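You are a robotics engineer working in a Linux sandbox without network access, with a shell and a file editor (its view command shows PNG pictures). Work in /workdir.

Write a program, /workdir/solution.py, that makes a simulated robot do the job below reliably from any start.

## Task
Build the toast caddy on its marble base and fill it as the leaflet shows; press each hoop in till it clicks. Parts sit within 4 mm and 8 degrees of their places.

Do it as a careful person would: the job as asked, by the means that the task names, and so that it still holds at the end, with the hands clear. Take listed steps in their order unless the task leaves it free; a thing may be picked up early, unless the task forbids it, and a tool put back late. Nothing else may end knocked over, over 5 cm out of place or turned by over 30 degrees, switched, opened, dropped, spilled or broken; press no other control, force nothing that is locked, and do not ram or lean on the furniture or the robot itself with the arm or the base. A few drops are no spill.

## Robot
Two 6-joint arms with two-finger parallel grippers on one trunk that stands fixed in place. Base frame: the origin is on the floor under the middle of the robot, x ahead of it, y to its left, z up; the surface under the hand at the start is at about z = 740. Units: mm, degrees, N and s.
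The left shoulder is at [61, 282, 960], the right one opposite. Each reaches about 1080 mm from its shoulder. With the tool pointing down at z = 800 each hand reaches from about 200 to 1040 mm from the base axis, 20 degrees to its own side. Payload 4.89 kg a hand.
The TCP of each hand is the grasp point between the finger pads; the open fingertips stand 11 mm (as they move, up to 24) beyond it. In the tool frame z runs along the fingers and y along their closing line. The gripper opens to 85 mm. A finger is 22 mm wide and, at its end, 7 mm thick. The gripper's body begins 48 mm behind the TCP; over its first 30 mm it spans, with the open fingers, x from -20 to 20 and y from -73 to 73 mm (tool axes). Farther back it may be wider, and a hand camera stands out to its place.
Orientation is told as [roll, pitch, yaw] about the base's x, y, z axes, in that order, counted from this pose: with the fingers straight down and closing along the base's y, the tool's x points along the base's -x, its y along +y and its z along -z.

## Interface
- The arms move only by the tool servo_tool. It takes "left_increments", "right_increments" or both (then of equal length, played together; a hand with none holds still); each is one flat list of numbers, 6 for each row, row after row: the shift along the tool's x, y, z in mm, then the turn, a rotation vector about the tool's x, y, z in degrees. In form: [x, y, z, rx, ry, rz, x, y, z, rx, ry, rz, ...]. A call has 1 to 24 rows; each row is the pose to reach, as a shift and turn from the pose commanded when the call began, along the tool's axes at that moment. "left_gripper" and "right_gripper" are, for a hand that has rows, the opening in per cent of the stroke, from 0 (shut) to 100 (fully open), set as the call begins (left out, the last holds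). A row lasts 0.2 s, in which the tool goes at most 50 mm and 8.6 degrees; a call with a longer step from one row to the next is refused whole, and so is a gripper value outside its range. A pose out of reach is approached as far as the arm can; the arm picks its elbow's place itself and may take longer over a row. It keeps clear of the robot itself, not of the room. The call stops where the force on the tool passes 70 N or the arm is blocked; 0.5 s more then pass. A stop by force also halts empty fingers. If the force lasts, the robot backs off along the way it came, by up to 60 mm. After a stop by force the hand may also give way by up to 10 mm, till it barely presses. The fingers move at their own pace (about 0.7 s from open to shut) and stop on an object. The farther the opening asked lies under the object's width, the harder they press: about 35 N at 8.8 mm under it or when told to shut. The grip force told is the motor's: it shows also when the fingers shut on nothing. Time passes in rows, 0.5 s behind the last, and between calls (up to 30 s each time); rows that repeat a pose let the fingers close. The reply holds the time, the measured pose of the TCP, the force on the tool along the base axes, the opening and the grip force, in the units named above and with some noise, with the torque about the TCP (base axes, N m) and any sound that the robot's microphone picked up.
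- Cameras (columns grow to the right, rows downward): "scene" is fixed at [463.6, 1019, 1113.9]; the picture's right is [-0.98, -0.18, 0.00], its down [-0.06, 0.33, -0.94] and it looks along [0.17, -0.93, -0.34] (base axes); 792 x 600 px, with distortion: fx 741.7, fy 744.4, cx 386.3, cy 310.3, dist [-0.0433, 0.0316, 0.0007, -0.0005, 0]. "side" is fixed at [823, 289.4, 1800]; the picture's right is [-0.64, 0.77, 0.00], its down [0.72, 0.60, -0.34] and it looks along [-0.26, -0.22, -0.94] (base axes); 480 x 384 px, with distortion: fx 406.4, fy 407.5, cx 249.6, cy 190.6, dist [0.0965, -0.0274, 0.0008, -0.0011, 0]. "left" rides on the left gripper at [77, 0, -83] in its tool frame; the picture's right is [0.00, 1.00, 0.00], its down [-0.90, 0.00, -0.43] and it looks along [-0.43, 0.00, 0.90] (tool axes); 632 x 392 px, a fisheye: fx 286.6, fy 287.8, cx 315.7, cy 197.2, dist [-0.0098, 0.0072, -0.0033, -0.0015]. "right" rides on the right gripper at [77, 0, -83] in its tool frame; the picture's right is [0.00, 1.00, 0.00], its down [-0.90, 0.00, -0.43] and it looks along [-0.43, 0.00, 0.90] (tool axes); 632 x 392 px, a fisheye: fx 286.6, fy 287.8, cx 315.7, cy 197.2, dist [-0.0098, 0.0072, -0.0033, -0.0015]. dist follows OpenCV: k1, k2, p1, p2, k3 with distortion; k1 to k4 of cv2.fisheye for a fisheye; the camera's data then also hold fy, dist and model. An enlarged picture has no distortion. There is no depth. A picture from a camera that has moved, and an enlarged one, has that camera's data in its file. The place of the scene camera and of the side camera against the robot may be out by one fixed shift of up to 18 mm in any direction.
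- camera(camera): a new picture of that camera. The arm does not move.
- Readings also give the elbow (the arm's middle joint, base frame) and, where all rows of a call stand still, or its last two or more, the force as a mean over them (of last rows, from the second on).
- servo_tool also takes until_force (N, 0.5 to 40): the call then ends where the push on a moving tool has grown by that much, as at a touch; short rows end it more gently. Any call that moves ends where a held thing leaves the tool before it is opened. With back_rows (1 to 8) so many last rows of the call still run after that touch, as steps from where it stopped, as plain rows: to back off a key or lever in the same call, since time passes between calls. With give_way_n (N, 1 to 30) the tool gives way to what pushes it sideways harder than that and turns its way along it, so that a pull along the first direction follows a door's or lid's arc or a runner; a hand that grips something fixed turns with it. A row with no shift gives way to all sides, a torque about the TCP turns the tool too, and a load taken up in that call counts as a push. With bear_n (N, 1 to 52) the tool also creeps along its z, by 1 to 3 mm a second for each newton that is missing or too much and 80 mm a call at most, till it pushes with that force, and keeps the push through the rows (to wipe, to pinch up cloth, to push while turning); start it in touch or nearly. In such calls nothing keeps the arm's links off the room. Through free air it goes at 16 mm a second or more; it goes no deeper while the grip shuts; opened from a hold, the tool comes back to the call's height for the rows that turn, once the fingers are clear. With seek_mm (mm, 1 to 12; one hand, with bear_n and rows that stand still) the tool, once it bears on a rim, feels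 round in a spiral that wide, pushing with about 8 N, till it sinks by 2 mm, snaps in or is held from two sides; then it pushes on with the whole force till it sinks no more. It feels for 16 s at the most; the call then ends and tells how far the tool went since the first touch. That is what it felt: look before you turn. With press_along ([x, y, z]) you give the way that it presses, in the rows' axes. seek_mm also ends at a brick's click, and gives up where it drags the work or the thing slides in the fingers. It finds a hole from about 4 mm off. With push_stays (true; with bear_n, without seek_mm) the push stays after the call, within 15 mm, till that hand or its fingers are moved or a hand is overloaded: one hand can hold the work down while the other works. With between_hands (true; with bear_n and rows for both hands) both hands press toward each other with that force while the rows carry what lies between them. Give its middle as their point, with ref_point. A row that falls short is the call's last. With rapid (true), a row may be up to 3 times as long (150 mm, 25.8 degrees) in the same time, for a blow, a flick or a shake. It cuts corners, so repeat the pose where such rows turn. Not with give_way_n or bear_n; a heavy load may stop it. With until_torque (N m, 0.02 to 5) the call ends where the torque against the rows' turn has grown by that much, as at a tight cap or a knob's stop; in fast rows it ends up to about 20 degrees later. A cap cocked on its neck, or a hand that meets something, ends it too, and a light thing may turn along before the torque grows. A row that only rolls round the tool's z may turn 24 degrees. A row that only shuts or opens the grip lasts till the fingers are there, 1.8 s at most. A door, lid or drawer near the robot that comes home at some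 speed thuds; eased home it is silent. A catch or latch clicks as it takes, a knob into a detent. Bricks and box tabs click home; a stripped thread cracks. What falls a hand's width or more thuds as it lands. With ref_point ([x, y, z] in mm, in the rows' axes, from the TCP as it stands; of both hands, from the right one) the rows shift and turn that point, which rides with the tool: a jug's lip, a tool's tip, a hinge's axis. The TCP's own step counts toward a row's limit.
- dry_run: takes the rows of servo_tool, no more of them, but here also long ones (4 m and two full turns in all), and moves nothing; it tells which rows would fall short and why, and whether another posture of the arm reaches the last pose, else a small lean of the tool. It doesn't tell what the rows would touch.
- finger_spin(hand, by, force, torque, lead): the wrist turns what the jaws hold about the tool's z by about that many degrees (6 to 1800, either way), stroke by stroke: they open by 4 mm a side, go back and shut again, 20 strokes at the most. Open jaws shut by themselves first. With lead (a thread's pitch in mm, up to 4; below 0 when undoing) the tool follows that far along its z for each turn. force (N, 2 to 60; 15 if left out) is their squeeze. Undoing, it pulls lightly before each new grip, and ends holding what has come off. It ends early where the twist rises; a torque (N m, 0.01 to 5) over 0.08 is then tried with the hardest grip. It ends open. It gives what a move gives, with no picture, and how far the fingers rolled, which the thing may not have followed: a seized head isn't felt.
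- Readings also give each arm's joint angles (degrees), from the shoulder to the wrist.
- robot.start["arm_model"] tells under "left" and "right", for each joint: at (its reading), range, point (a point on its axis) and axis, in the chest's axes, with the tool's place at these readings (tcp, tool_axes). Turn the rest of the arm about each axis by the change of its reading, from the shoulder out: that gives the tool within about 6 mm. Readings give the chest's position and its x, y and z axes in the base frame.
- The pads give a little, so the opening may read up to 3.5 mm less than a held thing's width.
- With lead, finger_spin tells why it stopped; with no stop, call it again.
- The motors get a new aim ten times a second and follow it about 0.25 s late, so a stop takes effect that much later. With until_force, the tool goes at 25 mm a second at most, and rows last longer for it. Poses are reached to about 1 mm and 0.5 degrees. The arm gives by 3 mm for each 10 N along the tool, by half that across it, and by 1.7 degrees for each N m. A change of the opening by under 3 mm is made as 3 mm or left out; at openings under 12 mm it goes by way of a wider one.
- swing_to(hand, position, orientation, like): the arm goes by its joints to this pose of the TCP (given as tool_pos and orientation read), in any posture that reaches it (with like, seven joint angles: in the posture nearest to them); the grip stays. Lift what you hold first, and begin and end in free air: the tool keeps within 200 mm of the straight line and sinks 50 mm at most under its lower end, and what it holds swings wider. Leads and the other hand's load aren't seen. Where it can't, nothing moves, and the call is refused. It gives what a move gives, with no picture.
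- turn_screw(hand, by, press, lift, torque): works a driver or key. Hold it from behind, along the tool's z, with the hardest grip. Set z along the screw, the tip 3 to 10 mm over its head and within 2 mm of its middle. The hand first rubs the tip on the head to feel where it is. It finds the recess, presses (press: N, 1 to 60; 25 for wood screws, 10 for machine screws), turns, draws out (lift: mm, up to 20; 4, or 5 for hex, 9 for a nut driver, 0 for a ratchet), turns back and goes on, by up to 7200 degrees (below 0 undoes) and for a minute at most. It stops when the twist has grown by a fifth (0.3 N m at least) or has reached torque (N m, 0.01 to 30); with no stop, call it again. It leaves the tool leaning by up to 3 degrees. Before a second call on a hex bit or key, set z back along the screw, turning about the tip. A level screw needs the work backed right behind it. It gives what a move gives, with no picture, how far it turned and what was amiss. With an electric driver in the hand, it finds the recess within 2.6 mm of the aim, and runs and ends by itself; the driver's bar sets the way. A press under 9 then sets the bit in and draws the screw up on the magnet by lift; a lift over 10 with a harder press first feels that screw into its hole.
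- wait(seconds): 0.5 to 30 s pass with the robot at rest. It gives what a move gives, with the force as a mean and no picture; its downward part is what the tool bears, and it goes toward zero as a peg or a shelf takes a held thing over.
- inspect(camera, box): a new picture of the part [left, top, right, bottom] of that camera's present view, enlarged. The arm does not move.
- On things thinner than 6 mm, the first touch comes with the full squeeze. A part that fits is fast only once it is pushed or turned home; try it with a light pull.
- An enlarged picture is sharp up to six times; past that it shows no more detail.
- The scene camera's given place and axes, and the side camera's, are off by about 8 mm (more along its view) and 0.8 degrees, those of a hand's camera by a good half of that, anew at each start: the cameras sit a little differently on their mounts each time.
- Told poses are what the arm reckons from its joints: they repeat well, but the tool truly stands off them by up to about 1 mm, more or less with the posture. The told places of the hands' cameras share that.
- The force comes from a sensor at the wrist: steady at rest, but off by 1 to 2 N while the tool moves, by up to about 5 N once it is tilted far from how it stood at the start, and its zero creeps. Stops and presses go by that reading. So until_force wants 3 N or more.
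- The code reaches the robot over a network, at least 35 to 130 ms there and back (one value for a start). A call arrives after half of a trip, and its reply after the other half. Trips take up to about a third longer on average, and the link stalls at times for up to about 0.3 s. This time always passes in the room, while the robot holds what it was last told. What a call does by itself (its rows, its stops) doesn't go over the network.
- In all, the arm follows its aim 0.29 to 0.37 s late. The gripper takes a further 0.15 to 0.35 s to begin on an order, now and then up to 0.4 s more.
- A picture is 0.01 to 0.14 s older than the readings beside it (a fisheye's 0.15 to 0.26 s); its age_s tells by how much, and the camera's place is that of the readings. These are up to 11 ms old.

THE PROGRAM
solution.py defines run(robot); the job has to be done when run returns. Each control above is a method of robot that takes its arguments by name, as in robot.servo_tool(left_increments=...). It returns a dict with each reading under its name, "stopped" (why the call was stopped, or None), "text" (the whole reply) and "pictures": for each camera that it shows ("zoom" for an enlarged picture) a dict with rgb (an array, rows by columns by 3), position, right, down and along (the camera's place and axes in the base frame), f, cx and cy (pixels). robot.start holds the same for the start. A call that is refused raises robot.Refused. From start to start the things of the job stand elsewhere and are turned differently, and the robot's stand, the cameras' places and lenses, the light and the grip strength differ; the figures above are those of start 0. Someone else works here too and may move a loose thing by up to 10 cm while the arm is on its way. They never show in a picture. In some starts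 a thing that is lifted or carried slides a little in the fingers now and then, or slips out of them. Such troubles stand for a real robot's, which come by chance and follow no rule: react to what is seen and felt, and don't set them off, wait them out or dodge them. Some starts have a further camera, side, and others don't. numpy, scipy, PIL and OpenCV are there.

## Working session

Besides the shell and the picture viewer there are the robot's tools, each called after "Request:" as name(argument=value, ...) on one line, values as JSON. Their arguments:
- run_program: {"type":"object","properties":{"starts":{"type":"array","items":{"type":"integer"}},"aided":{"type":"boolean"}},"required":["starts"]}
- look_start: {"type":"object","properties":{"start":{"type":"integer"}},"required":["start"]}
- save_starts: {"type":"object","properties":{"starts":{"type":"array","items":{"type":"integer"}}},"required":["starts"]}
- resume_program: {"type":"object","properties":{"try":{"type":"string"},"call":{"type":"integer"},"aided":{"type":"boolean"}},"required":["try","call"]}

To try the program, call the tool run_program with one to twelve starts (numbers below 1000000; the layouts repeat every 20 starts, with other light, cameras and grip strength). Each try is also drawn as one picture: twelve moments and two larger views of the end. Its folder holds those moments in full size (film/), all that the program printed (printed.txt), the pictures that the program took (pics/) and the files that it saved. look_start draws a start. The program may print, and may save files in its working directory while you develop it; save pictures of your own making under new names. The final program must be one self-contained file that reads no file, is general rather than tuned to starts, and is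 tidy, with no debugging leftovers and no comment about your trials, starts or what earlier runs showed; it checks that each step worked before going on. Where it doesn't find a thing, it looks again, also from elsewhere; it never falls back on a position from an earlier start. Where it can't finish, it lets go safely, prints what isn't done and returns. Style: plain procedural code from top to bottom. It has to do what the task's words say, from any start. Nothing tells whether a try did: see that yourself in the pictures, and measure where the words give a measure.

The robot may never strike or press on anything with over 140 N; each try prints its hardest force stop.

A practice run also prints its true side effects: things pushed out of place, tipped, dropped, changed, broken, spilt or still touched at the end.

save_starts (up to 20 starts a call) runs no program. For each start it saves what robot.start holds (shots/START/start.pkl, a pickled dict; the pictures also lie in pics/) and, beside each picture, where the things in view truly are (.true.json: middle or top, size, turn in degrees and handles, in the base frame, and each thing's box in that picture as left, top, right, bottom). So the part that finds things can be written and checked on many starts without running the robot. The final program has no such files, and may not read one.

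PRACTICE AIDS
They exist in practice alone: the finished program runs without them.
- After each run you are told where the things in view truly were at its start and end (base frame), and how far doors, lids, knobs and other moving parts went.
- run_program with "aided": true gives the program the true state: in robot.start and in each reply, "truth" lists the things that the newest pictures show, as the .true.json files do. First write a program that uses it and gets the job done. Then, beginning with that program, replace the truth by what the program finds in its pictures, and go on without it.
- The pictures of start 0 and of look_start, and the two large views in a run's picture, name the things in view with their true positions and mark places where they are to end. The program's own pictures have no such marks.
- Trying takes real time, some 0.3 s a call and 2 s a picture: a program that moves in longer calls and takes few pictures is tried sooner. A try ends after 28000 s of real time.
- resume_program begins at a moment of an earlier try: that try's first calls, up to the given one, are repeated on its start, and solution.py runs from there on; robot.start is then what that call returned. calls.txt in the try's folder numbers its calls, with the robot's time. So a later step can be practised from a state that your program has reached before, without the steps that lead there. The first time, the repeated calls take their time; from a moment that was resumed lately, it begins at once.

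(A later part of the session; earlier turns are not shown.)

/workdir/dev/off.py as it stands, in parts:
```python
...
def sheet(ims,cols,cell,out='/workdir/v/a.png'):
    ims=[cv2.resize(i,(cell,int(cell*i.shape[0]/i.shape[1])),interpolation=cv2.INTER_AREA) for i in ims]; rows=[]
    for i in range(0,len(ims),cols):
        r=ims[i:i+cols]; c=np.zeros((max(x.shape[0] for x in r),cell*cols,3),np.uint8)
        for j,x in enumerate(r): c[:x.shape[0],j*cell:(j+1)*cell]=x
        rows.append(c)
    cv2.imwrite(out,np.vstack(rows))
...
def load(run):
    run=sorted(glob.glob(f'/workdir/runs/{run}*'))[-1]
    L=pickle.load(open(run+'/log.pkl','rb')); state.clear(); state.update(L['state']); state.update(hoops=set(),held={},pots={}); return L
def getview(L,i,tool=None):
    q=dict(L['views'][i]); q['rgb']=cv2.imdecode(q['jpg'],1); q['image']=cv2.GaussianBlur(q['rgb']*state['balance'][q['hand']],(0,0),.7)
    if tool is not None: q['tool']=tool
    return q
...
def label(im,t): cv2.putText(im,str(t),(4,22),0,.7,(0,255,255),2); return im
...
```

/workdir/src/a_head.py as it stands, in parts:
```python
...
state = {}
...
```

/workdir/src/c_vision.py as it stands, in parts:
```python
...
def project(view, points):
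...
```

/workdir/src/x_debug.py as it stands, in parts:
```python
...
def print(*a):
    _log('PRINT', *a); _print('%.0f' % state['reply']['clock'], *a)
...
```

Request:
run_program(starts=[1,4,2,3,5,6,7,8,10,11], aided=true)

```text
start 1: the program ran to its end; ended at 339 s after 170 calls; force stops 0; side effects: none; picture: runs/017_start1/film.png
truly, at the start (base frame, mm): marble caddy base middle [654.0, -17.0, 751.0], turned 2.0 degrees; red jam pot middle [776.0, 102.0, 762.0], turned 2.0 degrees; blue butter pot middle [775.0, 313.0, 772.0], turned 8.0 degrees; toast triangle middle [674.0, -207.0, 788.0], turned 0.0 degrees; toast triangle middle [674.0, -273.0, 788.0], turned 0.0 degrees; toast triangle middle [674.0, -339.0, 788.0], turned 0.0 degrees; toast triangle middle [674.0, -405.0, 788.0], turned 0.0 degrees; copper hoop middle [623.0, 396.0, 783.0], turned 1.0 degrees; copper hoop middle [625.0, 346.0, 783.0], turned 1.0 degrees; copper hoop middle [626.0, 296.0, 783.0], turned 1.0 degrees; copper hoop middle [627.0, 246.0, 783.0], turned 1.0 degrees; copper hoop middle [628.0, 196.0, 783.0], turned 1.0 degrees; black parts board middle [686.0, 297.0, 752.0], turned -89.0 degrees; blue cooling board middle [693.0, -306.0, 759.0], turned -90.0 degrees; napkin middle [676.0, -570.0, 763.0], its own corners [[683.0, -585.0, 741.0], [739.0, -651.0, 745.0], [752.0, -579.0, 771.0], [557.0, -483.0, 743.0]], 23% lying open; leaflet middle [954.0, -4.0, 873.0], turned -90.0 degrees
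truly, at the end (base frame, mm): marble caddy base middle [653.0, -17.0, 751.0], turned 2.0 degrees; red jam pot middle [841.0, 106.0, 762.0], turned -180.0 degrees; blue butter pot middle [776.0, 115.0, 762.0], turned 176.0 degrees; toast triangle middle [674.0, -207.0, 788.0], turned 0.0 degrees; toast triangle middle [674.0, -273.0, 788.0], turned 0.0 degrees; toast triangle middle [674.0, -339.0, 788.0], turned 0.0 degrees; toast triangle middle [674.0, -405.0, 788.0], turned 0.0 degrees; copper hoop middle [623.0, 396.0, 783.0], turned 1.0 degrees; copper hoop middle [625.0, 346.0, 783.0], turned 1.0 degrees; copper hoop middle [626.0, 296.0, 783.0], turned 1.0 degrees; copper hoop middle [627.0, 246.0, 783.0], turned 1.0 degrees; copper hoop middle [628.0, 196.0, 783.0], turned 1.0 degrees; napkin middle [676.0, -570.0, 763.0], its own corners [[683.0, -585.0, 741.0], [739.0, -651.0, 745.0], [752.0, -579.0, 771.0], [557.0, -483.0, 743.0]], 23% lying open; black parts board middle [686.0, 297.0, 752.0], turned -89.0 degrees; blue cooling board middle [693.0, -306.0, 759.0], turned -90.0 degrees
245 4 the pot slipped out of the fingers
279 5 the hand met something on its way down
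308 6 the hand met something on its way down
334 7 the hand met something on its way down

start 4: the program ran to its end; ended at 394 s after 186 calls; force stops 0; side effects: none; picture: runs/017_start4/film.png
truly, at the start (base frame, mm): marble caddy base middle [645.0, -5.0, 751.0], turned 11.0 degrees; red jam pot middle [501.0, 173.0, 762.0], turned 91.0 degrees; blue butter pot middle [529.0, 255.0, 768.0], turned 83.0 degrees; toast triangle middle [665.0, -202.0, 788.0], turned -3.0 degrees; toast triangle middle [661.0, -268.0, 788.0], turned -3.0 degrees; toast triangle middle [657.0, -334.0, 788.0], turned -3.0 degrees; toast triangle middle [653.0, -400.0, 788.0], turned -3.0 degrees; copper hoop middle [634.0, 385.0, 783.0], turned 0.0 degrees; copper hoop middle [634.0, 335.0, 783.0], turned 0.0 degrees; copper hoop middle [634.0, 285.0, 783.0], turned 0.0 degrees; copper hoop middle [634.0, 235.0, 783.0], turned 0.0 degrees; copper hoop middle [634.0, 185.0, 783.0], turned 0.0 degrees; blue cooling board middle [678.0, -302.0, 759.0], turned -93.0 degrees; black parts board middle [694.0, 285.0, 752.0], turned -90.0 degrees; napkin middle [676.0, -570.0, 763.0], its own corners [[683.0, -585.0, 741.0], [739.0, -651.0, 745.0], [752.0, -579.0, 771.0], [557.0, -483.0, 743.0]], 23% lying open
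truly, at the end (base frame, mm): marble caddy base middle [645.0, -5.0, 751.0], turned 11.0 degrees; red jam pot middle [501.0, 173.0, 762.0], turned 91.0 degrees; blue butter pot middle [529.0, 253.0, 768.0], turned 82.0 degrees; toast triangle middle [665.0, -202.0, 788.0], turned -3.0 degrees; toast triangle middle [661.0, -268.0, 788.0], turned -3.0 degrees; toast triangle middle [657.0, -334.0, 788.0], turned -3.0 degrees; toast triangle middle [653.0, -400.0, 788.0], turned -3.0 degrees; copper hoop middle [634.0, 385.0, 783.0], turned 0.0 degrees; copper hoop middle [635.0, 335.0, 783.0], turned 0.0 degrees; copper hoop middle [635.0, 285.0, 783.0], turned 0.0 degrees; copper hoop middle [635.0, 235.0, 783.0], turned 0.0 degrees; copper hoop middle [635.0, 185.0, 783.0], turned 0.0 degrees; black parts board middle [695.0, 285.0, 752.0], turned -90.0 degrees; napkin middle [676.0, -570.0, 763.0], its own corners [[683.0, -585.0, 741.0], [739.0, -651.0, 745.0], [752.0, -579.0, 771.0], [557.0, -483.0, 743.0]], 23% lying open; blue cooling board middle [678.0, -302.0, 759.0], turned -93.0 degrees

start 2: the program ran to its end; ended at 265 s after 162 calls; force stops 0; side effects: none; picture: runs/017_start2/film.png
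truly, at the start (base frame, mm): marble caddy base middle [586.0, -71.0, 751.0], turned 2.0 degrees; red jam pot middle [539.0, 416.0, 767.0], turned -171.0 degrees; blue butter pot middle [687.0, 360.0, 772.0], turned 22.0 degrees; toast triangle middle [575.0, -256.0, 788.0], turned 0.0 degrees; toast triangle middle [575.0, -322.0, 788.0], turned 0.0 degrees; toast triangle middle [575.0, -388.0, 788.0], turned 0.0 degrees; toast triangle middle [575.0, -454.0, 788.0], turned 0.0 degrees; copper hoop middle [531.0, 349.0, 783.0], turned -3.0 degrees; copper hoop middle [529.0, 299.0, 783.0], turned -3.0 degrees; copper hoop middle [526.0, 249.0, 783.0], turned -3.0 degrees; copper hoop middle [523.0, 199.0, 783.0], turned -3.0 degrees; copper hoop middle [520.0, 149.0, 783.0], turned -3.0 degrees; blue cooling board middle [594.0, -355.0, 759.0], turned -90.0 degrees; black parts board middle [586.0, 246.0, 752.0], turned -93.0 degrees; napkin middle [576.0, -620.0, 763.0], its own corners [[583.0, -635.0, 741.0], [639.0, -701.0, 745.0], [652.0, -629.0, 771.0], [457.0, -533.0, 743.0]], 23% lying open; leaflet middle [858.0, -53.0, 873.0], turned -90.0 degrees
truly, at the end (base frame, mm): marble caddy base middle [586.0, -72.0, 751.0], turned 2.0 degrees; red jam pot middle [539.0, 416.0, 767.0], turned -171.0 degrees; blue butter pot middle [687.0, 360.0, 772.0], turned 22.0 degrees; toast triangle middle [575.0, -256.0, 788.0], turned 0.0 degrees; toast triangle middle [575.0, -322.0, 788.0], turned 0.0 degrees; toast triangle middle [575.0, -388.0, 788.0], turned 0.0 degrees; toast triangle middle [575.0, -454.0, 788.0], turned 0.0 degrees; copper hoop middle [667.0, 355.0, 752.0], turned 88.0 degrees; copper hoop middle [726.0, -12.0, 742.0], turned 94.0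 degrees; copper hoop middle [729.0, 69.0, 749.0], turned -92.0 degrees; copper hoop middle [585.0, -48.0, 779.0], turned 2.0 degrees; copper hoop middle [584.0, -24.0, 779.0], turned 2.0 degrees; black parts board middle [586.0, 246.0, 752.0], turned -93.0 degrees; napkin middle [576.0, -620.0, 763.0], its own corners [[583.0, -635.0, 741.0], [639.0, -701.0, 745.0], [652.0, -629.0, 771.0], [457.0, -533.0, 743.0]], 23% lying open; blue cooling board middle [594.0, -355.0, 759.0], turned -90.0 degrees; leaflet middle [859.0, -53.0, 873.0], turned -90.0 degrees
65 hoop 1: the hoop does not go in

start 3: the program ran to its end; ended at 242 s after 144 calls; force stops 0; side effects: none; picture: runs/017_start3/film.png
truly, at the start (base frame, mm): marble caddy base middle [568.0, 26.0, 751.0], turned 0.0 degrees; red jam pot middle [675.0, 174.0, 767.0], turned -171.0 degrees; blue butter pot middle [640.0, 258.0, 772.0], turned 98.0 degrees; toast triangle middle [575.0, -156.0, 788.0], turned 0.0 degrees; toast triangle middle [575.0, -222.0, 788.0], turned 0.0 degrees; toast triangle middle [575.0, -288.0, 788.0], turned 0.0 degrees; toast triangle middle [575.0, -354.0, 788.0], turned 0.0 degrees; copper hoop middle [530.0, 445.0, 783.0], turned 0.0 degrees; copper hoop middle [530.0, 395.0, 783.0], turned 0.0 degrees; copper hoop middle [530.0, 345.0, 783.0], turned 0.0 degrees; copper hoop middle [530.0, 295.0, 783.0], turned 0.0 degrees; copper hoop middle [530.0, 245.0, 783.0], turned 0.0 degrees; black parts board middle [590.0, 345.0, 752.0], turned -90.0 degrees; blue cooling board middle [594.0, -255.0, 759.0], turned -90.0 degrees; leaflet middle [860.0, 24.0, 873.0], turned -90.0 degrees; napkin middle [576.0, -520.0, 763.0], its own corners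 [[583.0, -535.0, 741.0], [639.0, -601.0, 745.0], [652.0, -529.0, 771.0], [457.0, -433.0, 743.0]], 23% lying open
truly, at the end (base frame, mm): marble caddy base middle [568.0, 26.0, 751.0], turned 0.0 degrees; red jam pot middle [675.0, 173.0, 767.0], turned -170.0 degrees; blue butter pot middle [640.0, 258.0, 772.0], turned 98.0 degrees; toast triangle middle [575.0, -156.0, 788.0], turned 0.0 degrees; toast triangle middle [575.0, -222.0, 788.0], turned 0.0 degrees; toast triangle middle [575.0, -288.0, 788.0], turned 0.0 degrees; toast triangle middle [575.0, -354.0, 788.0], turned 0.0 degrees; copper hoop middle [665.0, 155.0, 747.0], turned 147.0 degrees; copper hoop middle [313.0, 280.0, 742.0], turned -77.0 degrees; copper hoop middle [419.0, 44.0, 742.0], turned -161.0 degrees; copper hoop middle [568.0, 50.0, 779.0], turned 0.0 degrees; copper hoop middle [569.0, 74.0, 779.0], turned 0.0 degrees; leaflet middle [860.0, 24.0, 873.0], turned -90.0 degrees; napkin middle [576.0, -520.0, 763.0], its own corners [[583.0, -535.0, 741.0], [639.0, -601.0, 745.0], [652.0, -529.0, 771.0], [457.0, -433.0, 743.0]], 23% lying open; black parts board middle [590.0, 345.0, 752.0], turned -90.0 degrees; blue cooling board middle [594.0, -255.0, 759.0], turned -90.0 degrees

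start 5: the program ran to its end; ended at 246 s after 140 calls; force stops 0; side effects: none; picture: runs/017_start5/film.png
truly, at the start (base frame, mm): marble caddy base middle [648.0, -54.0, 751.0], turned -2.0 degrees; red jam pot middle [533.0, -30.0, 762.0], turned 81.0 degrees; blue butter pot middle [603.0, 404.0, 767.0], turned 153.0 degrees; toast triangle middle [610.0, -249.0, 788.0], turned -4.0 degrees; toast triangle middle [605.0, -315.0, 788.0], turned -4.0 degrees; toast triangle middle [600.0, -380.0, 788.0], turned -4.0 degrees; toast triangle middle [596.0, -446.0, 788.0], turned -4.0 degrees; copper hoop middle [584.0, 335.0, 783.0], turned 0.0 degrees; copper hoop middle [584.0, 285.0, 783.0], turned 0.0 degrees; copper hoop middle [584.0, 235.0, 783.0], turned 0.0 degrees; copper hoop middle [584.0, 185.0, 783.0], turned 0.0 degrees; copper hoop middle [584.0, 135.0, 783.0], turned 0.0 degrees; blue cooling board middle [622.0, -349.0, 759.0], turned -94.0 degrees; black parts board middle [644.0, 235.0, 752.0], turned -90.0 degrees; napkin middle [627.0, -620.0, 763.0], its own corners [[633.0, -635.0, 741.0], [690.0, -701.0, 745.0], [702.0, -629.0, 771.0], [507.0, -533.0, 743.0]], 23% lying open
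truly, at the end (base frame, mm): marble caddy base middle [648.0, -54.0, 751.0], turned -2.0 degrees; red jam pot middle [533.0, -30.0, 762.0], turned 81.0 degrees; blue butter pot middle [603.0, 404.0, 767.0], turned 154.0 degrees; toast triangle middle [610.0, -249.0, 788.0], turned -4.0 degrees; toast triangle middle [605.0, -315.0, 788.0], turned -4.0 degrees; toast triangle middle [600.0, -380.0, 788.0], turned -4.0 degrees; toast triangle middle [596.0, -446.0, 788.0], turned -4.0 degrees; copper hoop middle [584.0, 335.0, 783.0], turned 0.0 degrees; copper hoop middle [412.0, 81.0, 742.0], turned -138.0 degrees; copper hoop middle [582.0, 197.0, 766.0], turned -1.0 degrees; copper hoop middle [784.0, -25.0, 742.0], turned -180.0 degrees; copper hoop middle [650.0, -6.0, 779.0], turned -2.0 degrees; napkin middle [627.0, -620.0, 763.0], its own corners [[633.0, -635.0, 741.0], [690.0, -701.0, 745.0], [702.0, -629.0, 771.0], [507.0, -533.0, 743.0]], 23% lying open; blue cooling board middle [622.0, -349.0, 759.0], turned -94.0 degrees; black parts board middle [644.0, 235.0, 752.0], turned -90.0 degrees
53 hoop 1: the hoop slipped out of the fingers
157 the hoop slipped out of the fingers

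start 6: the program ran to its end; ended at 357 s after 172 calls; force stops 0; side effects: none; picture: runs/017_start6/film.png
truly, at the start (base frame, mm): marble caddy base middle [644.0, -2.0, 751.0], turned 7.0 degrees; red jam pot middle [697.0, 245.0, 772.0], turned 61.0 degrees; blue butter pot middle [705.0, 413.0, 772.0], turned 85.0 degrees; toast triangle middle [596.0, -202.0, 788.0], turned 4.0 degrees; toast triangle middle [601.0, -267.0, 788.0], turned 4.0 degrees; toast triangle middle [606.0, -333.0, 788.0], turned 4.0 degrees; toast triangle middle [612.0, -399.0, 788.0], turned 4.0 degrees; copper hoop middle [584.0, 385.0, 783.0], turned 0.0 degrees; copper hoop middle [584.0, 335.0, 783.0], turned 0.0 degrees; copper hoop middle [584.0, 285.0, 783.0], turned 0.0 degrees; copper hoop middle [584.0, 235.0, 783.0], turned 0.0 degrees; copper hoop middle [584.0, 185.0, 783.0], turned 0.0 degrees; blue cooling board middle [623.0, -299.0, 759.0], turned -86.0 degrees; black parts board middle [644.0, 285.0, 752.0], turned -90.0 degrees; napkin middle [627.0, -570.0, 763.0], its own corners [[633.0, -585.0, 741.0], [690.0, -651.0, 745.0], [702.0, -579.0, 771.0], [507.0, -483.0, 743.0]], 23% lying open; leaflet middle [896.0, -10.0, 873.0], turned -90.0 degrees
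truly, at the end (base frame, mm): marble caddy base middle [644.0, -2.0, 751.0], turned 7.0 degrees; red jam pot middle [697.0, 245.0, 772.0], turned 61.0 degrees; blue butter pot middle [679.0, 341.0, 772.0], turned 81.0 degrees; toast triangle middle [596.0, -202.0, 788.0], turned 4.0 degrees; toast triangle middle [601.0, -267.0, 788.0], turned 4.0 degrees; toast triangle middle [606.0, -333.0, 788.0], turned 4.0 degrees; toast triangle middle [612.0, -399.0, 788.0], turned 4.0 degrees; copper hoop middle [584.0, 385.0, 783.0], turned 0.0 degrees; copper hoop middle [584.0, 335.0, 783.0], turned 0.0 degrees; copper hoop middle [584.0, 285.0, 783.0], turned 0.0 degrees; copper hoop middle [584.0, 235.0, 783.0], turned 0.0 degrees; copper hoop middle [584.0, 185.0, 783.0], turned 0.0 degrees; black parts board middle [644.0, 285.0, 752.0], turned -90.0 degrees; napkin middle [627.0, -570.0, 763.0], its own corners [[633.0, -585.0, 741.0], [690.0, -651.0, 745.0], [702.0, -579.0, 771.0], [507.0, -483.0, 743.0]], 23% lying open; blue cooling board middle [623.0, -299.0, 759.0], turned -86.0 degrees; leaflet middle [896.0, -10.0, 873.0], turned -90.0 degrees
61 0 the pot is not where it was
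96 1 the pot slipped out of the fingers
171 3 the pot slipped out of the fingers

start 7: the program ran to its end; ended at 246 s after 143 calls; force stops 0; side effects: none; picture: runs/017_start7/film.png
truly, at the start (base frame, mm): marble caddy base middle [675.0, 37.0, 751.0], turned 8.0 degrees; red jam pot middle [720.0, 389.0, 772.0], turned 104.0 degrees; blue butter pot middle [600.0, 519.0, 762.0], turned -23.0 degrees; toast triangle middle [675.0, -156.0, 788.0], turned 0.0 degrees; toast triangle middle [675.0, -222.0, 788.0], turned 0.0 degrees; toast triangle middle [675.0, -288.0, 788.0], turned 0.0 degrees; toast triangle middle [675.0, -354.0, 788.0], turned 0.0 degrees; copper hoop middle [634.0, 435.0, 783.0], turned 0.0 degrees; copper hoop middle [634.0, 385.0, 783.0], turned 0.0 degrees; copper hoop middle [634.0, 335.0, 783.0], turned 0.0 degrees; copper hoop middle [634.0, 285.0, 783.0], turned 0.0 degrees; copper hoop middle [634.0, 235.0, 783.0], turned 0.0 degrees; black parts board middle [694.0, 335.0, 752.0], turned -90.0 degrees; blue cooling board middle [694.0, -255.0, 759.0], turned -90.0 degrees; napkin middle [676.0, -520.0, 763.0], its own corners [[683.0, -535.0, 741.0], [739.0, -601.0, 745.0], [752.0, -529.0, 771.0], [557.0, -433.0, 743.0]], 23% lying open
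truly, at the end (base frame, mm): marble caddy base middle [675.0, 37.0, 751.0], turned 8.0 degrees; red jam pot middle [722.0, 389.0, 772.0], turned 104.0 degrees; blue butter pot middle [600.0, 519.0, 762.0], turned -23.0 degrees; toast triangle middle [675.0, -156.0, 788.0], turned 0.0 degrees; toast triangle middle [675.0, -222.0, 788.0], turned 0.0 degrees; toast triangle middle [675.0, -288.0, 788.0], turned 0.0 degrees; toast triangle middle [675.0, -354.0, 788.0], turned 0.0 degrees; copper hoop middle [639.0, 292.0, 766.0], turned 11.0 degrees; copper hoop middle [666.0, 407.0, 763.0], turned -159.0 degrees; copper hoop middle [887.0, 374.0, 742.0], turned 0.0 degrees; copper hoop middle [505.0, 326.0, 742.0], turned 174.0 degrees; copper hoop middle [669.0, 85.0, 779.0], turned 8.0 degrees; black parts board middle [694.0, 335.0, 752.0], turned -90.0 degrees; napkin middle [676.0, -520.0, 763.0], its own corners [[683.0, -535.0, 741.0], [739.0, -601.0, 745.0], [752.0, -529.0, 771.0], [557.0, -433.0, 743.0]], 23% lying open; leaflet middle [958.0, 23.0, 873.0], turned -87.0 degrees; blue cooling board middle [694.0, -255.0, 759.0], turned -90.0 degrees

start 8: the program ran to its end; ended at 235 s after 141 calls; force stops 0; side effects: none; picture: runs/017_start8/film.png
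truly, at the start (base frame, mm): marble caddy base middle [578.0, 147.0, 751.0], turned -8.0 degrees; red jam pot middle [465.0, 259.0, 762.0], turned -28.0 degrees; blue butter pot middle [463.0, 535.0, 772.0], turned 177.0 degrees; toast triangle middle [560.0, -59.0, 788.0], turned 0.0 degrees; toast triangle middle [560.0, -125.0, 788.0], turned 0.0 degrees; toast triangle middle [559.0, -191.0, 788.0], turned 0.0 degrees; toast triangle middle [559.0, -257.0, 788.0], turned 0.0 degrees; copper hoop middle [534.0, 535.0, 783.0], turned 0.0 degrees; copper hoop middle [534.0, 485.0, 783.0], turned 0.0 degrees; copper hoop middle [534.0, 435.0, 783.0], turned 0.0 degrees; copper hoop middle [534.0, 385.0, 783.0], turned 0.0 degrees; copper hoop middle [534.0, 335.0, 783.0], turned 0.0 degrees; black parts board middle [594.0, 435.0, 752.0], turned -90.0 degrees; blue cooling board middle [579.0, -158.0, 759.0], turned -90.0 degrees; leaflet middle [856.0, 137.0, 873.0], turned -91.0 degrees; napkin middle [576.0, -420.0, 763.0], its own corners [[583.0, -435.0, 741.0], [639.0, -501.0, 745.0], [652.0, -429.0, 771.0], [457.0, -333.0, 743.0]], 23% lying open
truly, at the end (base frame, mm): marble caddy base middle [578.0, 147.0, 751.0], turned -8.0 degrees; red jam pot middle [463.0, 259.0, 762.0], turned -30.0 degrees; blue butter pot middle [463.0, 535.0, 772.0], turned 177.0 degrees; toast triangle middle [560.0, -59.0, 788.0], turned 0.0 degrees; toast triangle middle [560.0, -125.0, 788.0], turned 0.0 degrees; toast triangle middle [559.0, -191.0, 788.0], turned 0.0 degrees; toast triangle middle [559.0, -257.0, 788.0], turned 0.0 degrees; copper hoop middle [534.0, 535.0, 793.0], turned 20.0 degrees; copper hoop middle [480.0, 157.0, 742.0], turned -159.0 degrees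; copper hoop middle [471.0, 236.0, 742.0], turned -156.0 degrees; copper hoop middle [622.0, 233.0, 754.0], turned 84.0 degrees; copper hoop middle [584.0, 194.0, 779.0], turned -7.0 degrees; black parts board middle [594.0, 435.0, 752.0], turned -90.0 degrees; napkin middle [576.0, -420.0, 763.0], its own corners [[583.0, -435.0, 741.0], [639.0, -501.0, 745.0], [652.0, -429.0, 771.0], [457.0, -333.0, 743.0]], 23% lying open

start 10: the program ran to its end; ended at 234 s after 136 calls; force stops 0; side effects: none; picture: runs/017_start10/film.png
truly, at the start (base frame, mm): marble caddy base middle [718.0, 133.0, 751.0], turned -6.0 degrees; red jam pot middle [607.0, 172.0, 762.0], turned -102.0 degrees; blue butter pot middle [866.0, 533.0, 772.0], turned -25.0 degrees; toast triangle middle [725.0, -56.0, 788.0], turned 0.0 degrees; toast triangle middle [725.0, -122.0, 788.0], turned 0.0 degrees; toast triangle middle [725.0, -188.0, 788.0], turned 0.0 degrees; toast triangle middle [725.0, -254.0, 788.0], turned 0.0 degrees; copper hoop middle [667.0, 532.0, 783.0], turned 3.0 degrees; copper hoop middle [670.0, 482.0, 783.0], turned 3.0 degrees; copper hoop middle [673.0, 433.0, 783.0], turned 3.0 degrees; copper hoop middle [676.0, 383.0, 783.0], turned 3.0 degrees; copper hoop middle [679.0, 333.0, 783.0], turned 3.0 degrees; black parts board middle [733.0, 436.0, 752.0], turned -87.0 degrees; blue cooling board middle [744.0, -155.0, 759.0], turned -90.0 degrees; napkin middle [726.0, -420.0, 763.0], its own corners [[733.0, -435.0, 741.0], [789.0, -501.0, 745.0], [802.0, -429.0, 771.0], [607.0, -333.0, 743.0]], 23% lying open
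truly, at the end (base frame, mm): marble caddy base middle [718.0, 133.0, 751.0], turned -6.0 degrees; red jam pot middle [607.0, 172.0, 762.0], turned -102.0 degrees; blue butter pot middle [866.0, 533.0, 772.0], turned -25.0 degrees; toast triangle middle [725.0, -56.0, 788.0], turned 0.0 degrees; toast triangle middle [725.0, -122.0, 788.0], turned 0.0 degrees; toast triangle middle [725.0, -188.0, 788.0], turned 0.0 degrees; toast triangle middle [725.0, -254.0, 788.0], turned 0.0 degrees; copper hoop middle [653.0, 581.0, 757.0], turned 22.0 degrees; copper hoop middle [762.0, 437.0, 755.0], turned 115.0 degrees; copper hoop middle [718.0, 459.0, 760.0], turned -137.0 degrees; copper hoop middle [682.0, 376.0, 793.0], turned 24.0 degrees; copper hoop middle [723.0, 180.0, 779.0], turned -6.0 degrees; black parts board middle [733.0, 436.0, 752.0], turned -87.0 degrees; napkin middle [726.0, -420.0, 763.0], its own corners [[733.0, -435.0, 741.0], [789.0, -501.0, 745.0], [802.0, -429.0, 771.0], [607.0, -333.0, 743.0]], 23% lying open
135 the hoop slipped out of the fingers

start 11: the program ran to its end; ended at 255 s after 152 calls; force stops 0; side effects: none; picture: runs/017_start11/film.png
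truly, at the start (base frame, mm): marble caddy base middle [694.0, 59.0, 751.0], turned 15.0 degrees; red jam pot middle [555.0, 106.0, 762.0], turned -89.0 degrees; blue butter pot middle [775.0, 452.0, 772.0], turned -146.0 degrees; toast triangle middle [657.0, -143.0, 788.0], turned -2.0 degrees; toast triangle middle [654.0, -209.0, 788.0], turned -2.0 degrees; toast triangle middle [651.0, -275.0, 788.0], turned -2.0 degrees; toast triangle middle [649.0, -341.0, 788.0], turned -2.0 degrees; copper hoop middle [625.0, 458.0, 783.0], turned -1.0 degrees; copper hoop middle [624.0, 408.0, 783.0], turned -1.0 degrees; copper hoop middle [623.0, 358.0, 783.0], turned -1.0 degrees; copper hoop middle [621.0, 308.0, 783.0], turned -1.0 degrees; copper hoop middle [620.0, 258.0, 783.0], turned -1.0 degrees; black parts board middle [683.0, 357.0, 752.0], turned -91.0 degrees; blue cooling board middle [672.0, -243.0, 759.0], turned -92.0 degrees; napkin middle [676.0, -520.0, 763.0], its own corners [[683.0, -535.0, 741.0], [739.0, -601.0, 745.0], [752.0, -529.0, 771.0], [557.0, -433.0, 743.0]], 23% lying open; leaflet middle [954.0, 15.0, 873.0], turned -90.0 degrees
truly, at the end (base frame, mm): marble caddy base middle [694.0, 59.0, 751.0], turned 15.0 degrees; red jam pot middle [554.0, 105.0, 762.0], turned -88.0 degrees; blue butter pot middle [775.0, 452.0, 772.0], turned -146.0 degrees; toast triangle middle [657.0, -143.0, 788.0], turned -2.0 degrees; toast triangle middle [654.0, -209.0, 788.0], turned -2.0 degrees; toast triangle middle [651.0, -275.0, 788.0], turned -2.0 degrees; toast triangle middle [649.0, -341.0, 788.0], turned -2.0 degrees; copper hoop middle [735.0, 249.0, 753.0], turned -157.0 degrees; copper hoop middle [633.0, 309.0, 766.0],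 turned -1.0 degrees; copper hoop middle [623.0, 383.0, 766.0], turned -3.0 degrees; copper hoop middle [544.0, 115.0, 742.0], turned -156.0 degrees; copper hoop middle [682.0, 106.0, 779.0], turned 15.0 degrees; black parts board middle [683.0, 357.0, 752.0], turned -91.0 degrees; leaflet middle [954.0, 15.0, 873.0], turned -90.0 degrees; napkin middle [676.0, -520.0, 763.0], its own corners [[683.0, -535.0, 741.0], [739.0, -601.0, 745.0], [752.0, -529.0, 771.0], [557.0, -433.0, 743.0]], 23% lying open; blue cooling board middle [672.0, -243.0, 759.0], turned -92.0 degrees
```

```bash
cd /workdir && grep -h "DROP" runs/017_*/log.txt | cut -c1-200; grep "HOOP\|NOLOOSE" runs/017_*/log.txt | cut -c9-190; grep -B3 "slipped" runs/017_*/log.txt | grep servo | cut -c9-170
```

```text
 248.5 #121 DROP [('red jam pot', [839.0, 106.0, 762.0], -176.0, 90), ('blue butter pot', [776.0, 115.0, 762.0], 176.0, 90)]
 288.6 #142 DROP [('red jam pot', [839.0, 106.0, 762.0], -177.0, 90), ('blue butter pot', [776.0, 115.0, 762.0], 176.0, 90)]
 313.9 #156 DROP [('red jam pot', [841.0, 106.0, 762.0], -178.0, 90), ('blue butter pot', [776.0, 115.0, 762.0], 176.0, 90)]
 339.4 #170 DROP [('red jam pot', [841.0, 106.0, 762.0], -180.0, 90), ('blue butter pot', [776.0, 115.0, 762.0], 176.0, 90)]
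  66.1 #33 DROP [('red jam pot', [697.0, 245.0, 772.0], 61.0, 0), ('blue butter pot', [675.0, 340.0, 772.0], 84.0, 0)]
  98.2 #50 DROP [('red jam pot', [697.0, 245.0, 772.0], 61.0, 0), ('blue butter pot', [677.0, 336.0, 772.0], 76.0, 0)]
 175.2 #88 DROP [('red jam pot', [697.0, 245.0, 772.0], 61.0, 0), ('blue butter pot', [679.0, 339.0, 772.0], 78.0, 0)]
_start10/log.txt: 120.4 #69 HOOP [21, 22, 23] [24, 25, 26] [4] [682.0, 376.0, 793.0] 24.0 9
_start10/log.txt: 177.4 #102 HOOP [32, 33, 34] [35, 36, 37] [4] [762.0, 437.0, 755.0] 115.0 90
_start10/log.txt: 191.9 #109 HOOP [32, 33, 34] [38, 39, 40] [4] [718.0, 460.0, 760.0] -137.0 90
_start10/log.txt: 233.4 #133 HOOP [44, 45, 46] [47, 48, 49] [4] [653.0, 581.0, 757.0] 22.0 114
_start11/log.txt: 119.0 #69 HOOP [21, 22, 23] [24, 25, 26] [4] [544.0, 115.0, 742.0] -156.0 90
_start11/log.txt: 157.3 #92 HOOP [30, 31, 32] [33, 34, 35] [4] [623.0, 385.0, 774.0] -4.0 77
_start11/log.txt: 197.6 #116 HOOP [39, 40, 41] [42, 43, 44] [4] [633.0, 309.0, 766.0] -1.0 90
_start11/log.txt: 212.0 #123 HOOP [39, 40, 41] [45, 46, 47] [4] [623.0, 383.0, 766.0] -3.0 90
_start11/log.txt: 254.5 #148 HOOP [51, 52, 53] [54, 55, 56] [4] [735.0, 249.0, 753.0] -157.0 90
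_start2/log.txt: 165.4 #103 HOOP [31, 32, 33] [34, 35, 36] [3, 4] [730.0, 65.0, 748.0] -92.0 90
_start2/log.txt: 211.1 #128 HOOP [40, 41, 42] [43, 44, 45] [3, 4] [726.0, -12.0, 742.0] 94.0 90
_start2/log.txt: 225.9 #135 HOOP [40, 41, 42] [46, 47, 48] [3, 4] [729.0, 69.0, 749.0] -92.0 90
_start2/log.txt: 265.0 #159 HOOP [52, 53, 54] [55, 56, 57] [3, 4] [667.0, 355.0, 752.0] 88.0 90
_start3/log.txt: 157.6 #93 HOOP [28, 29, 30] [31, 32, 33] [3, 4] [419.0, 44.0, 742.0] -161.0 90
_start3/log.txt: 199.3 #117 HOOP [37, 38, 39] [40, 41, 42] [3, 4] [313.0, 280.0, 742.0] -77.0 90
_start3/log.txt: 241.8 #141 HOOP [46, 47, 48] [49, 50, 51] [3, 4] [665.0, 155.0, 747.0] 147.0 97
_start5/log.txt: 143.7 #80 HOOP [23, 24, 25] [26, 27, 28] [4] [784.0, -25.0, 742.0] -180.0 90
_start5/log.txt: 202.3 #113 HOOP [34, 35, 36] [37, 38, 39] [4] [582.0, 197.0, 766.0] -1.0 90
_start5/log.txt: 245.4 #137 HOOP [43, 44, 45] [46, 47, 48] [4] [412.0, 81.0, 742.0] -138.0 90
_start7/log.txt: 122.2 #69 HOOP [21, 22, 23] [24, 25, 26] [4] [505.0, 326.0, 742.0] 174.0 90
_start7/log.txt: 163.9 #92 HOOP [30, 31, 32] [33, 34, 35] [4] [887.0, 374.0, 742.0] 0.0 90
_start7/log.txt: 203.8 #115 HOOP [39, 40, 41] [42, 43, 44] [4] [666.0, 407.0, 763.0] -159.0 83
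_start7/log.txt: 246.3 #139 HOOP [48, 49, 50] [51, 52, 53] [4] [639.0, 292.0, 766.0] 11.0 90
_start8/log.txt: 114.5 #66 HOOP [21, 22, 23] [24, 25, 26] [4] [622.0, 233.0, 754.0] 84.0 90
_start8/log.txt: 155.4 #90 HOOP [30, 31, 32] [33, 34, 35] [4] [471.0, 236.0, 742.0] -156.0 90
_start8/log.txt: 196.6 #114 HOOP [39, 40, 41] [42, 43, 44] [4] [480.0, 157.0, 742.0] -159.0 90
_start8/log.txt: 235.4 #137 HOOP [48, 49, 50] [51, 52, 53] [4] [534.0, 535.0, 793.0] 20.0 20
_start1/log.txt- 240.9 #116   servo left 9 {'until_force': 12} [776.1, 312.4, 828.9] [-0.1, 0.0, 0.0] F [0.0, 0.1, -1.6] w 43.3 34.9   
_start1/log.txt- 242.8 #117   servo left 6 {} [775.6, 312.1, 905.5] [-0.1, -0.2, 0.0] F [-0.1, 0.1, -1.8] w 43.3 34.4   
_start1/log.txt- 244.8 #118   servo left 11 {} [687.7, 73.0, 937.6] [0.4, -0.3, 0.1] F [-0.3, 0.4, -0.2] w 6.2 1.6 stopped in row 8 (left hand): the held thing le
_start10/log.txt- 130.7 #75   servo left 1 {'left_gripper': 0.0} [672.7, 432.0, 826.0] [-0.5, 0.0, 3.9] F [0.1, 0.6, 0.0] w 5.0 27.6   
_start10/log.txt- 133.3 #76   servo left 9 {'until_force': 12} [672.4, 431.7, 857.6] [-0.5, 0.0, 3.9] F [0.2, 0.4, -1.0] w 5.0 27.4   
_start10/log.txt- 134.9 #77   servo left 5 {} [672.2, 431.6, 923.6] [-0.5, 0.0, 3.9] F [0.5, 0.6, -0.6] w 0.0 24.7 stopped in row 5 (left hand): the held thing le
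_start5/log.txt-  51.3 #26   servo left 1 {'left_gripper': 0.0} [583.0, 136.5, 826.5] [0.0, 0.1, 0.3] F [0.1, 0.8, -0.1] w 4.8 32.7   
_start5/log.txt-  53.3 #27   servo left 9 {'until_force': 12} [583.4, 136.3, 857.5] [0.0, 0.0, 0.3] F [-0.1, 0.7, -0.5] w 0.0 26.2 stopped in row 8 (left hand): t
_start5/log.txt- 154.4 #86   servo left 1 {'left_gripper': 0.0} [583.8, 236.3, 825.8] [-0.7, -0.1, -0.1] F [0.2, 0.5, -0.1] w 4.8 32.2   
_start5/log.txt- 156.8 #87   servo left 9 {'until_force': 12} [583.7, 236.3, 858.0] [-0.7, -0.1, -0.1] F [0.0, 0.4, -0.5] w 0.0 29.3 stopped in row 9 (left hand):
_start6/log.txt-  91.2 #46   servo left 1 {'left_gripper': 0.0} [674.9, 340.6, 797.7] [0.0, -0.6, 0.2] F [-0.1, 0.0, 0.3] w 43.7 30.0   
_start6/log.txt-  93.8 #47   servo left 9 {'until_force': 12} [674.2, 340.3, 829.7] [0.0, -0.5, 0.2] F [-0.1, 0.2, -1.2] w 43.7 29.0   
_start6/log.txt-  95.6 #48   servo left 6 {} [674.6, 340.1, 906.4] [0.0, -0.6, 0.2] F [0.2, 0.1, -0.1] w 32.8 0.1 stopped in row 6 (left hand): the held thing lef
_start6/log.txt- 168.7 #84   servo left 1 {'left_gripper': 0.0} [675.8, 336.3, 797.8] [0.2, -0.7, -0.1] F [-0.1, 0.0, 1.5] w 43.7 29.5   
_start6/log.txt- 171.0 #85   servo left 9 {'until_force': 12} [675.8, 336.4, 830.0] [0.2, -0.8, -0.1] F [-0.1, 0.0, -0.2] w 32.8 0.0 stopped in row 9 (left hand):
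```

```bash
cd /workdir && cat > dev/hoopset.py <<'EOF'
exec(open('/workdir/dev/off.py').read())
import re,ast
def hoopset(pat='017_*'):
    for run in sorted(glob.glob('/workdir/runs/'+pat)):
        L=pickle.load(open(run+'/log.pkl','rb')); state.clear(); state.update(L['state']); state.update(hoops=set(),held={},pots={})
        for l in open(run+'/log.txt'):
            m=re.search(r'HOOP (\[.*?\]) (\[.*?\]) (\[.*?\]) (\[.*?\]) (\S+) (\S+)',l)
            if m:
                state['hoops']=set(ast.literal_eval(m[3]))
                O=ast.literal_eval(m[1])
                state['standing']=[f['pose'] for f in L['fits'] if f['by']=='hoop_in_stand' and f['views'][0][0]==O[0]-1 and 'hoop' in f['outline'][0] and f['support']>.55]
                yield run.split('start')[-1],[getview(L,i) for i in O],[getview(L,i) for i in ast.literal_eval(m[2])],np.array(ast.literal_eval(m[4])),float(m[5]),float(m[6]),getview(L,O[0]-1)
if __name__=='__main__':
    ims=[]
    for k,(run,O,V,c,yaw,tilt,S) in enumerate(hoopset()):
        v=V[1]; p=project(v,c); r=int(62*v['f']/330); x,y=p.astype(int); im=cv2.copyMakeBorder(v['rgb'][:,:,::-1],r,r,r,r,0)[y:y+2*r,x:x+2*r]
        ims.append(label(cv2.resize(im,(220,220),interpolation=cv2.INTER_AREA),'%d s%s'%(k,run)))
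    sheet(ims,7,220); print(v['rgb'].shape,v['f'])
EOF
python3 dev/hoopset.py
```

```text
(632, 632, 3) 1203.5
```

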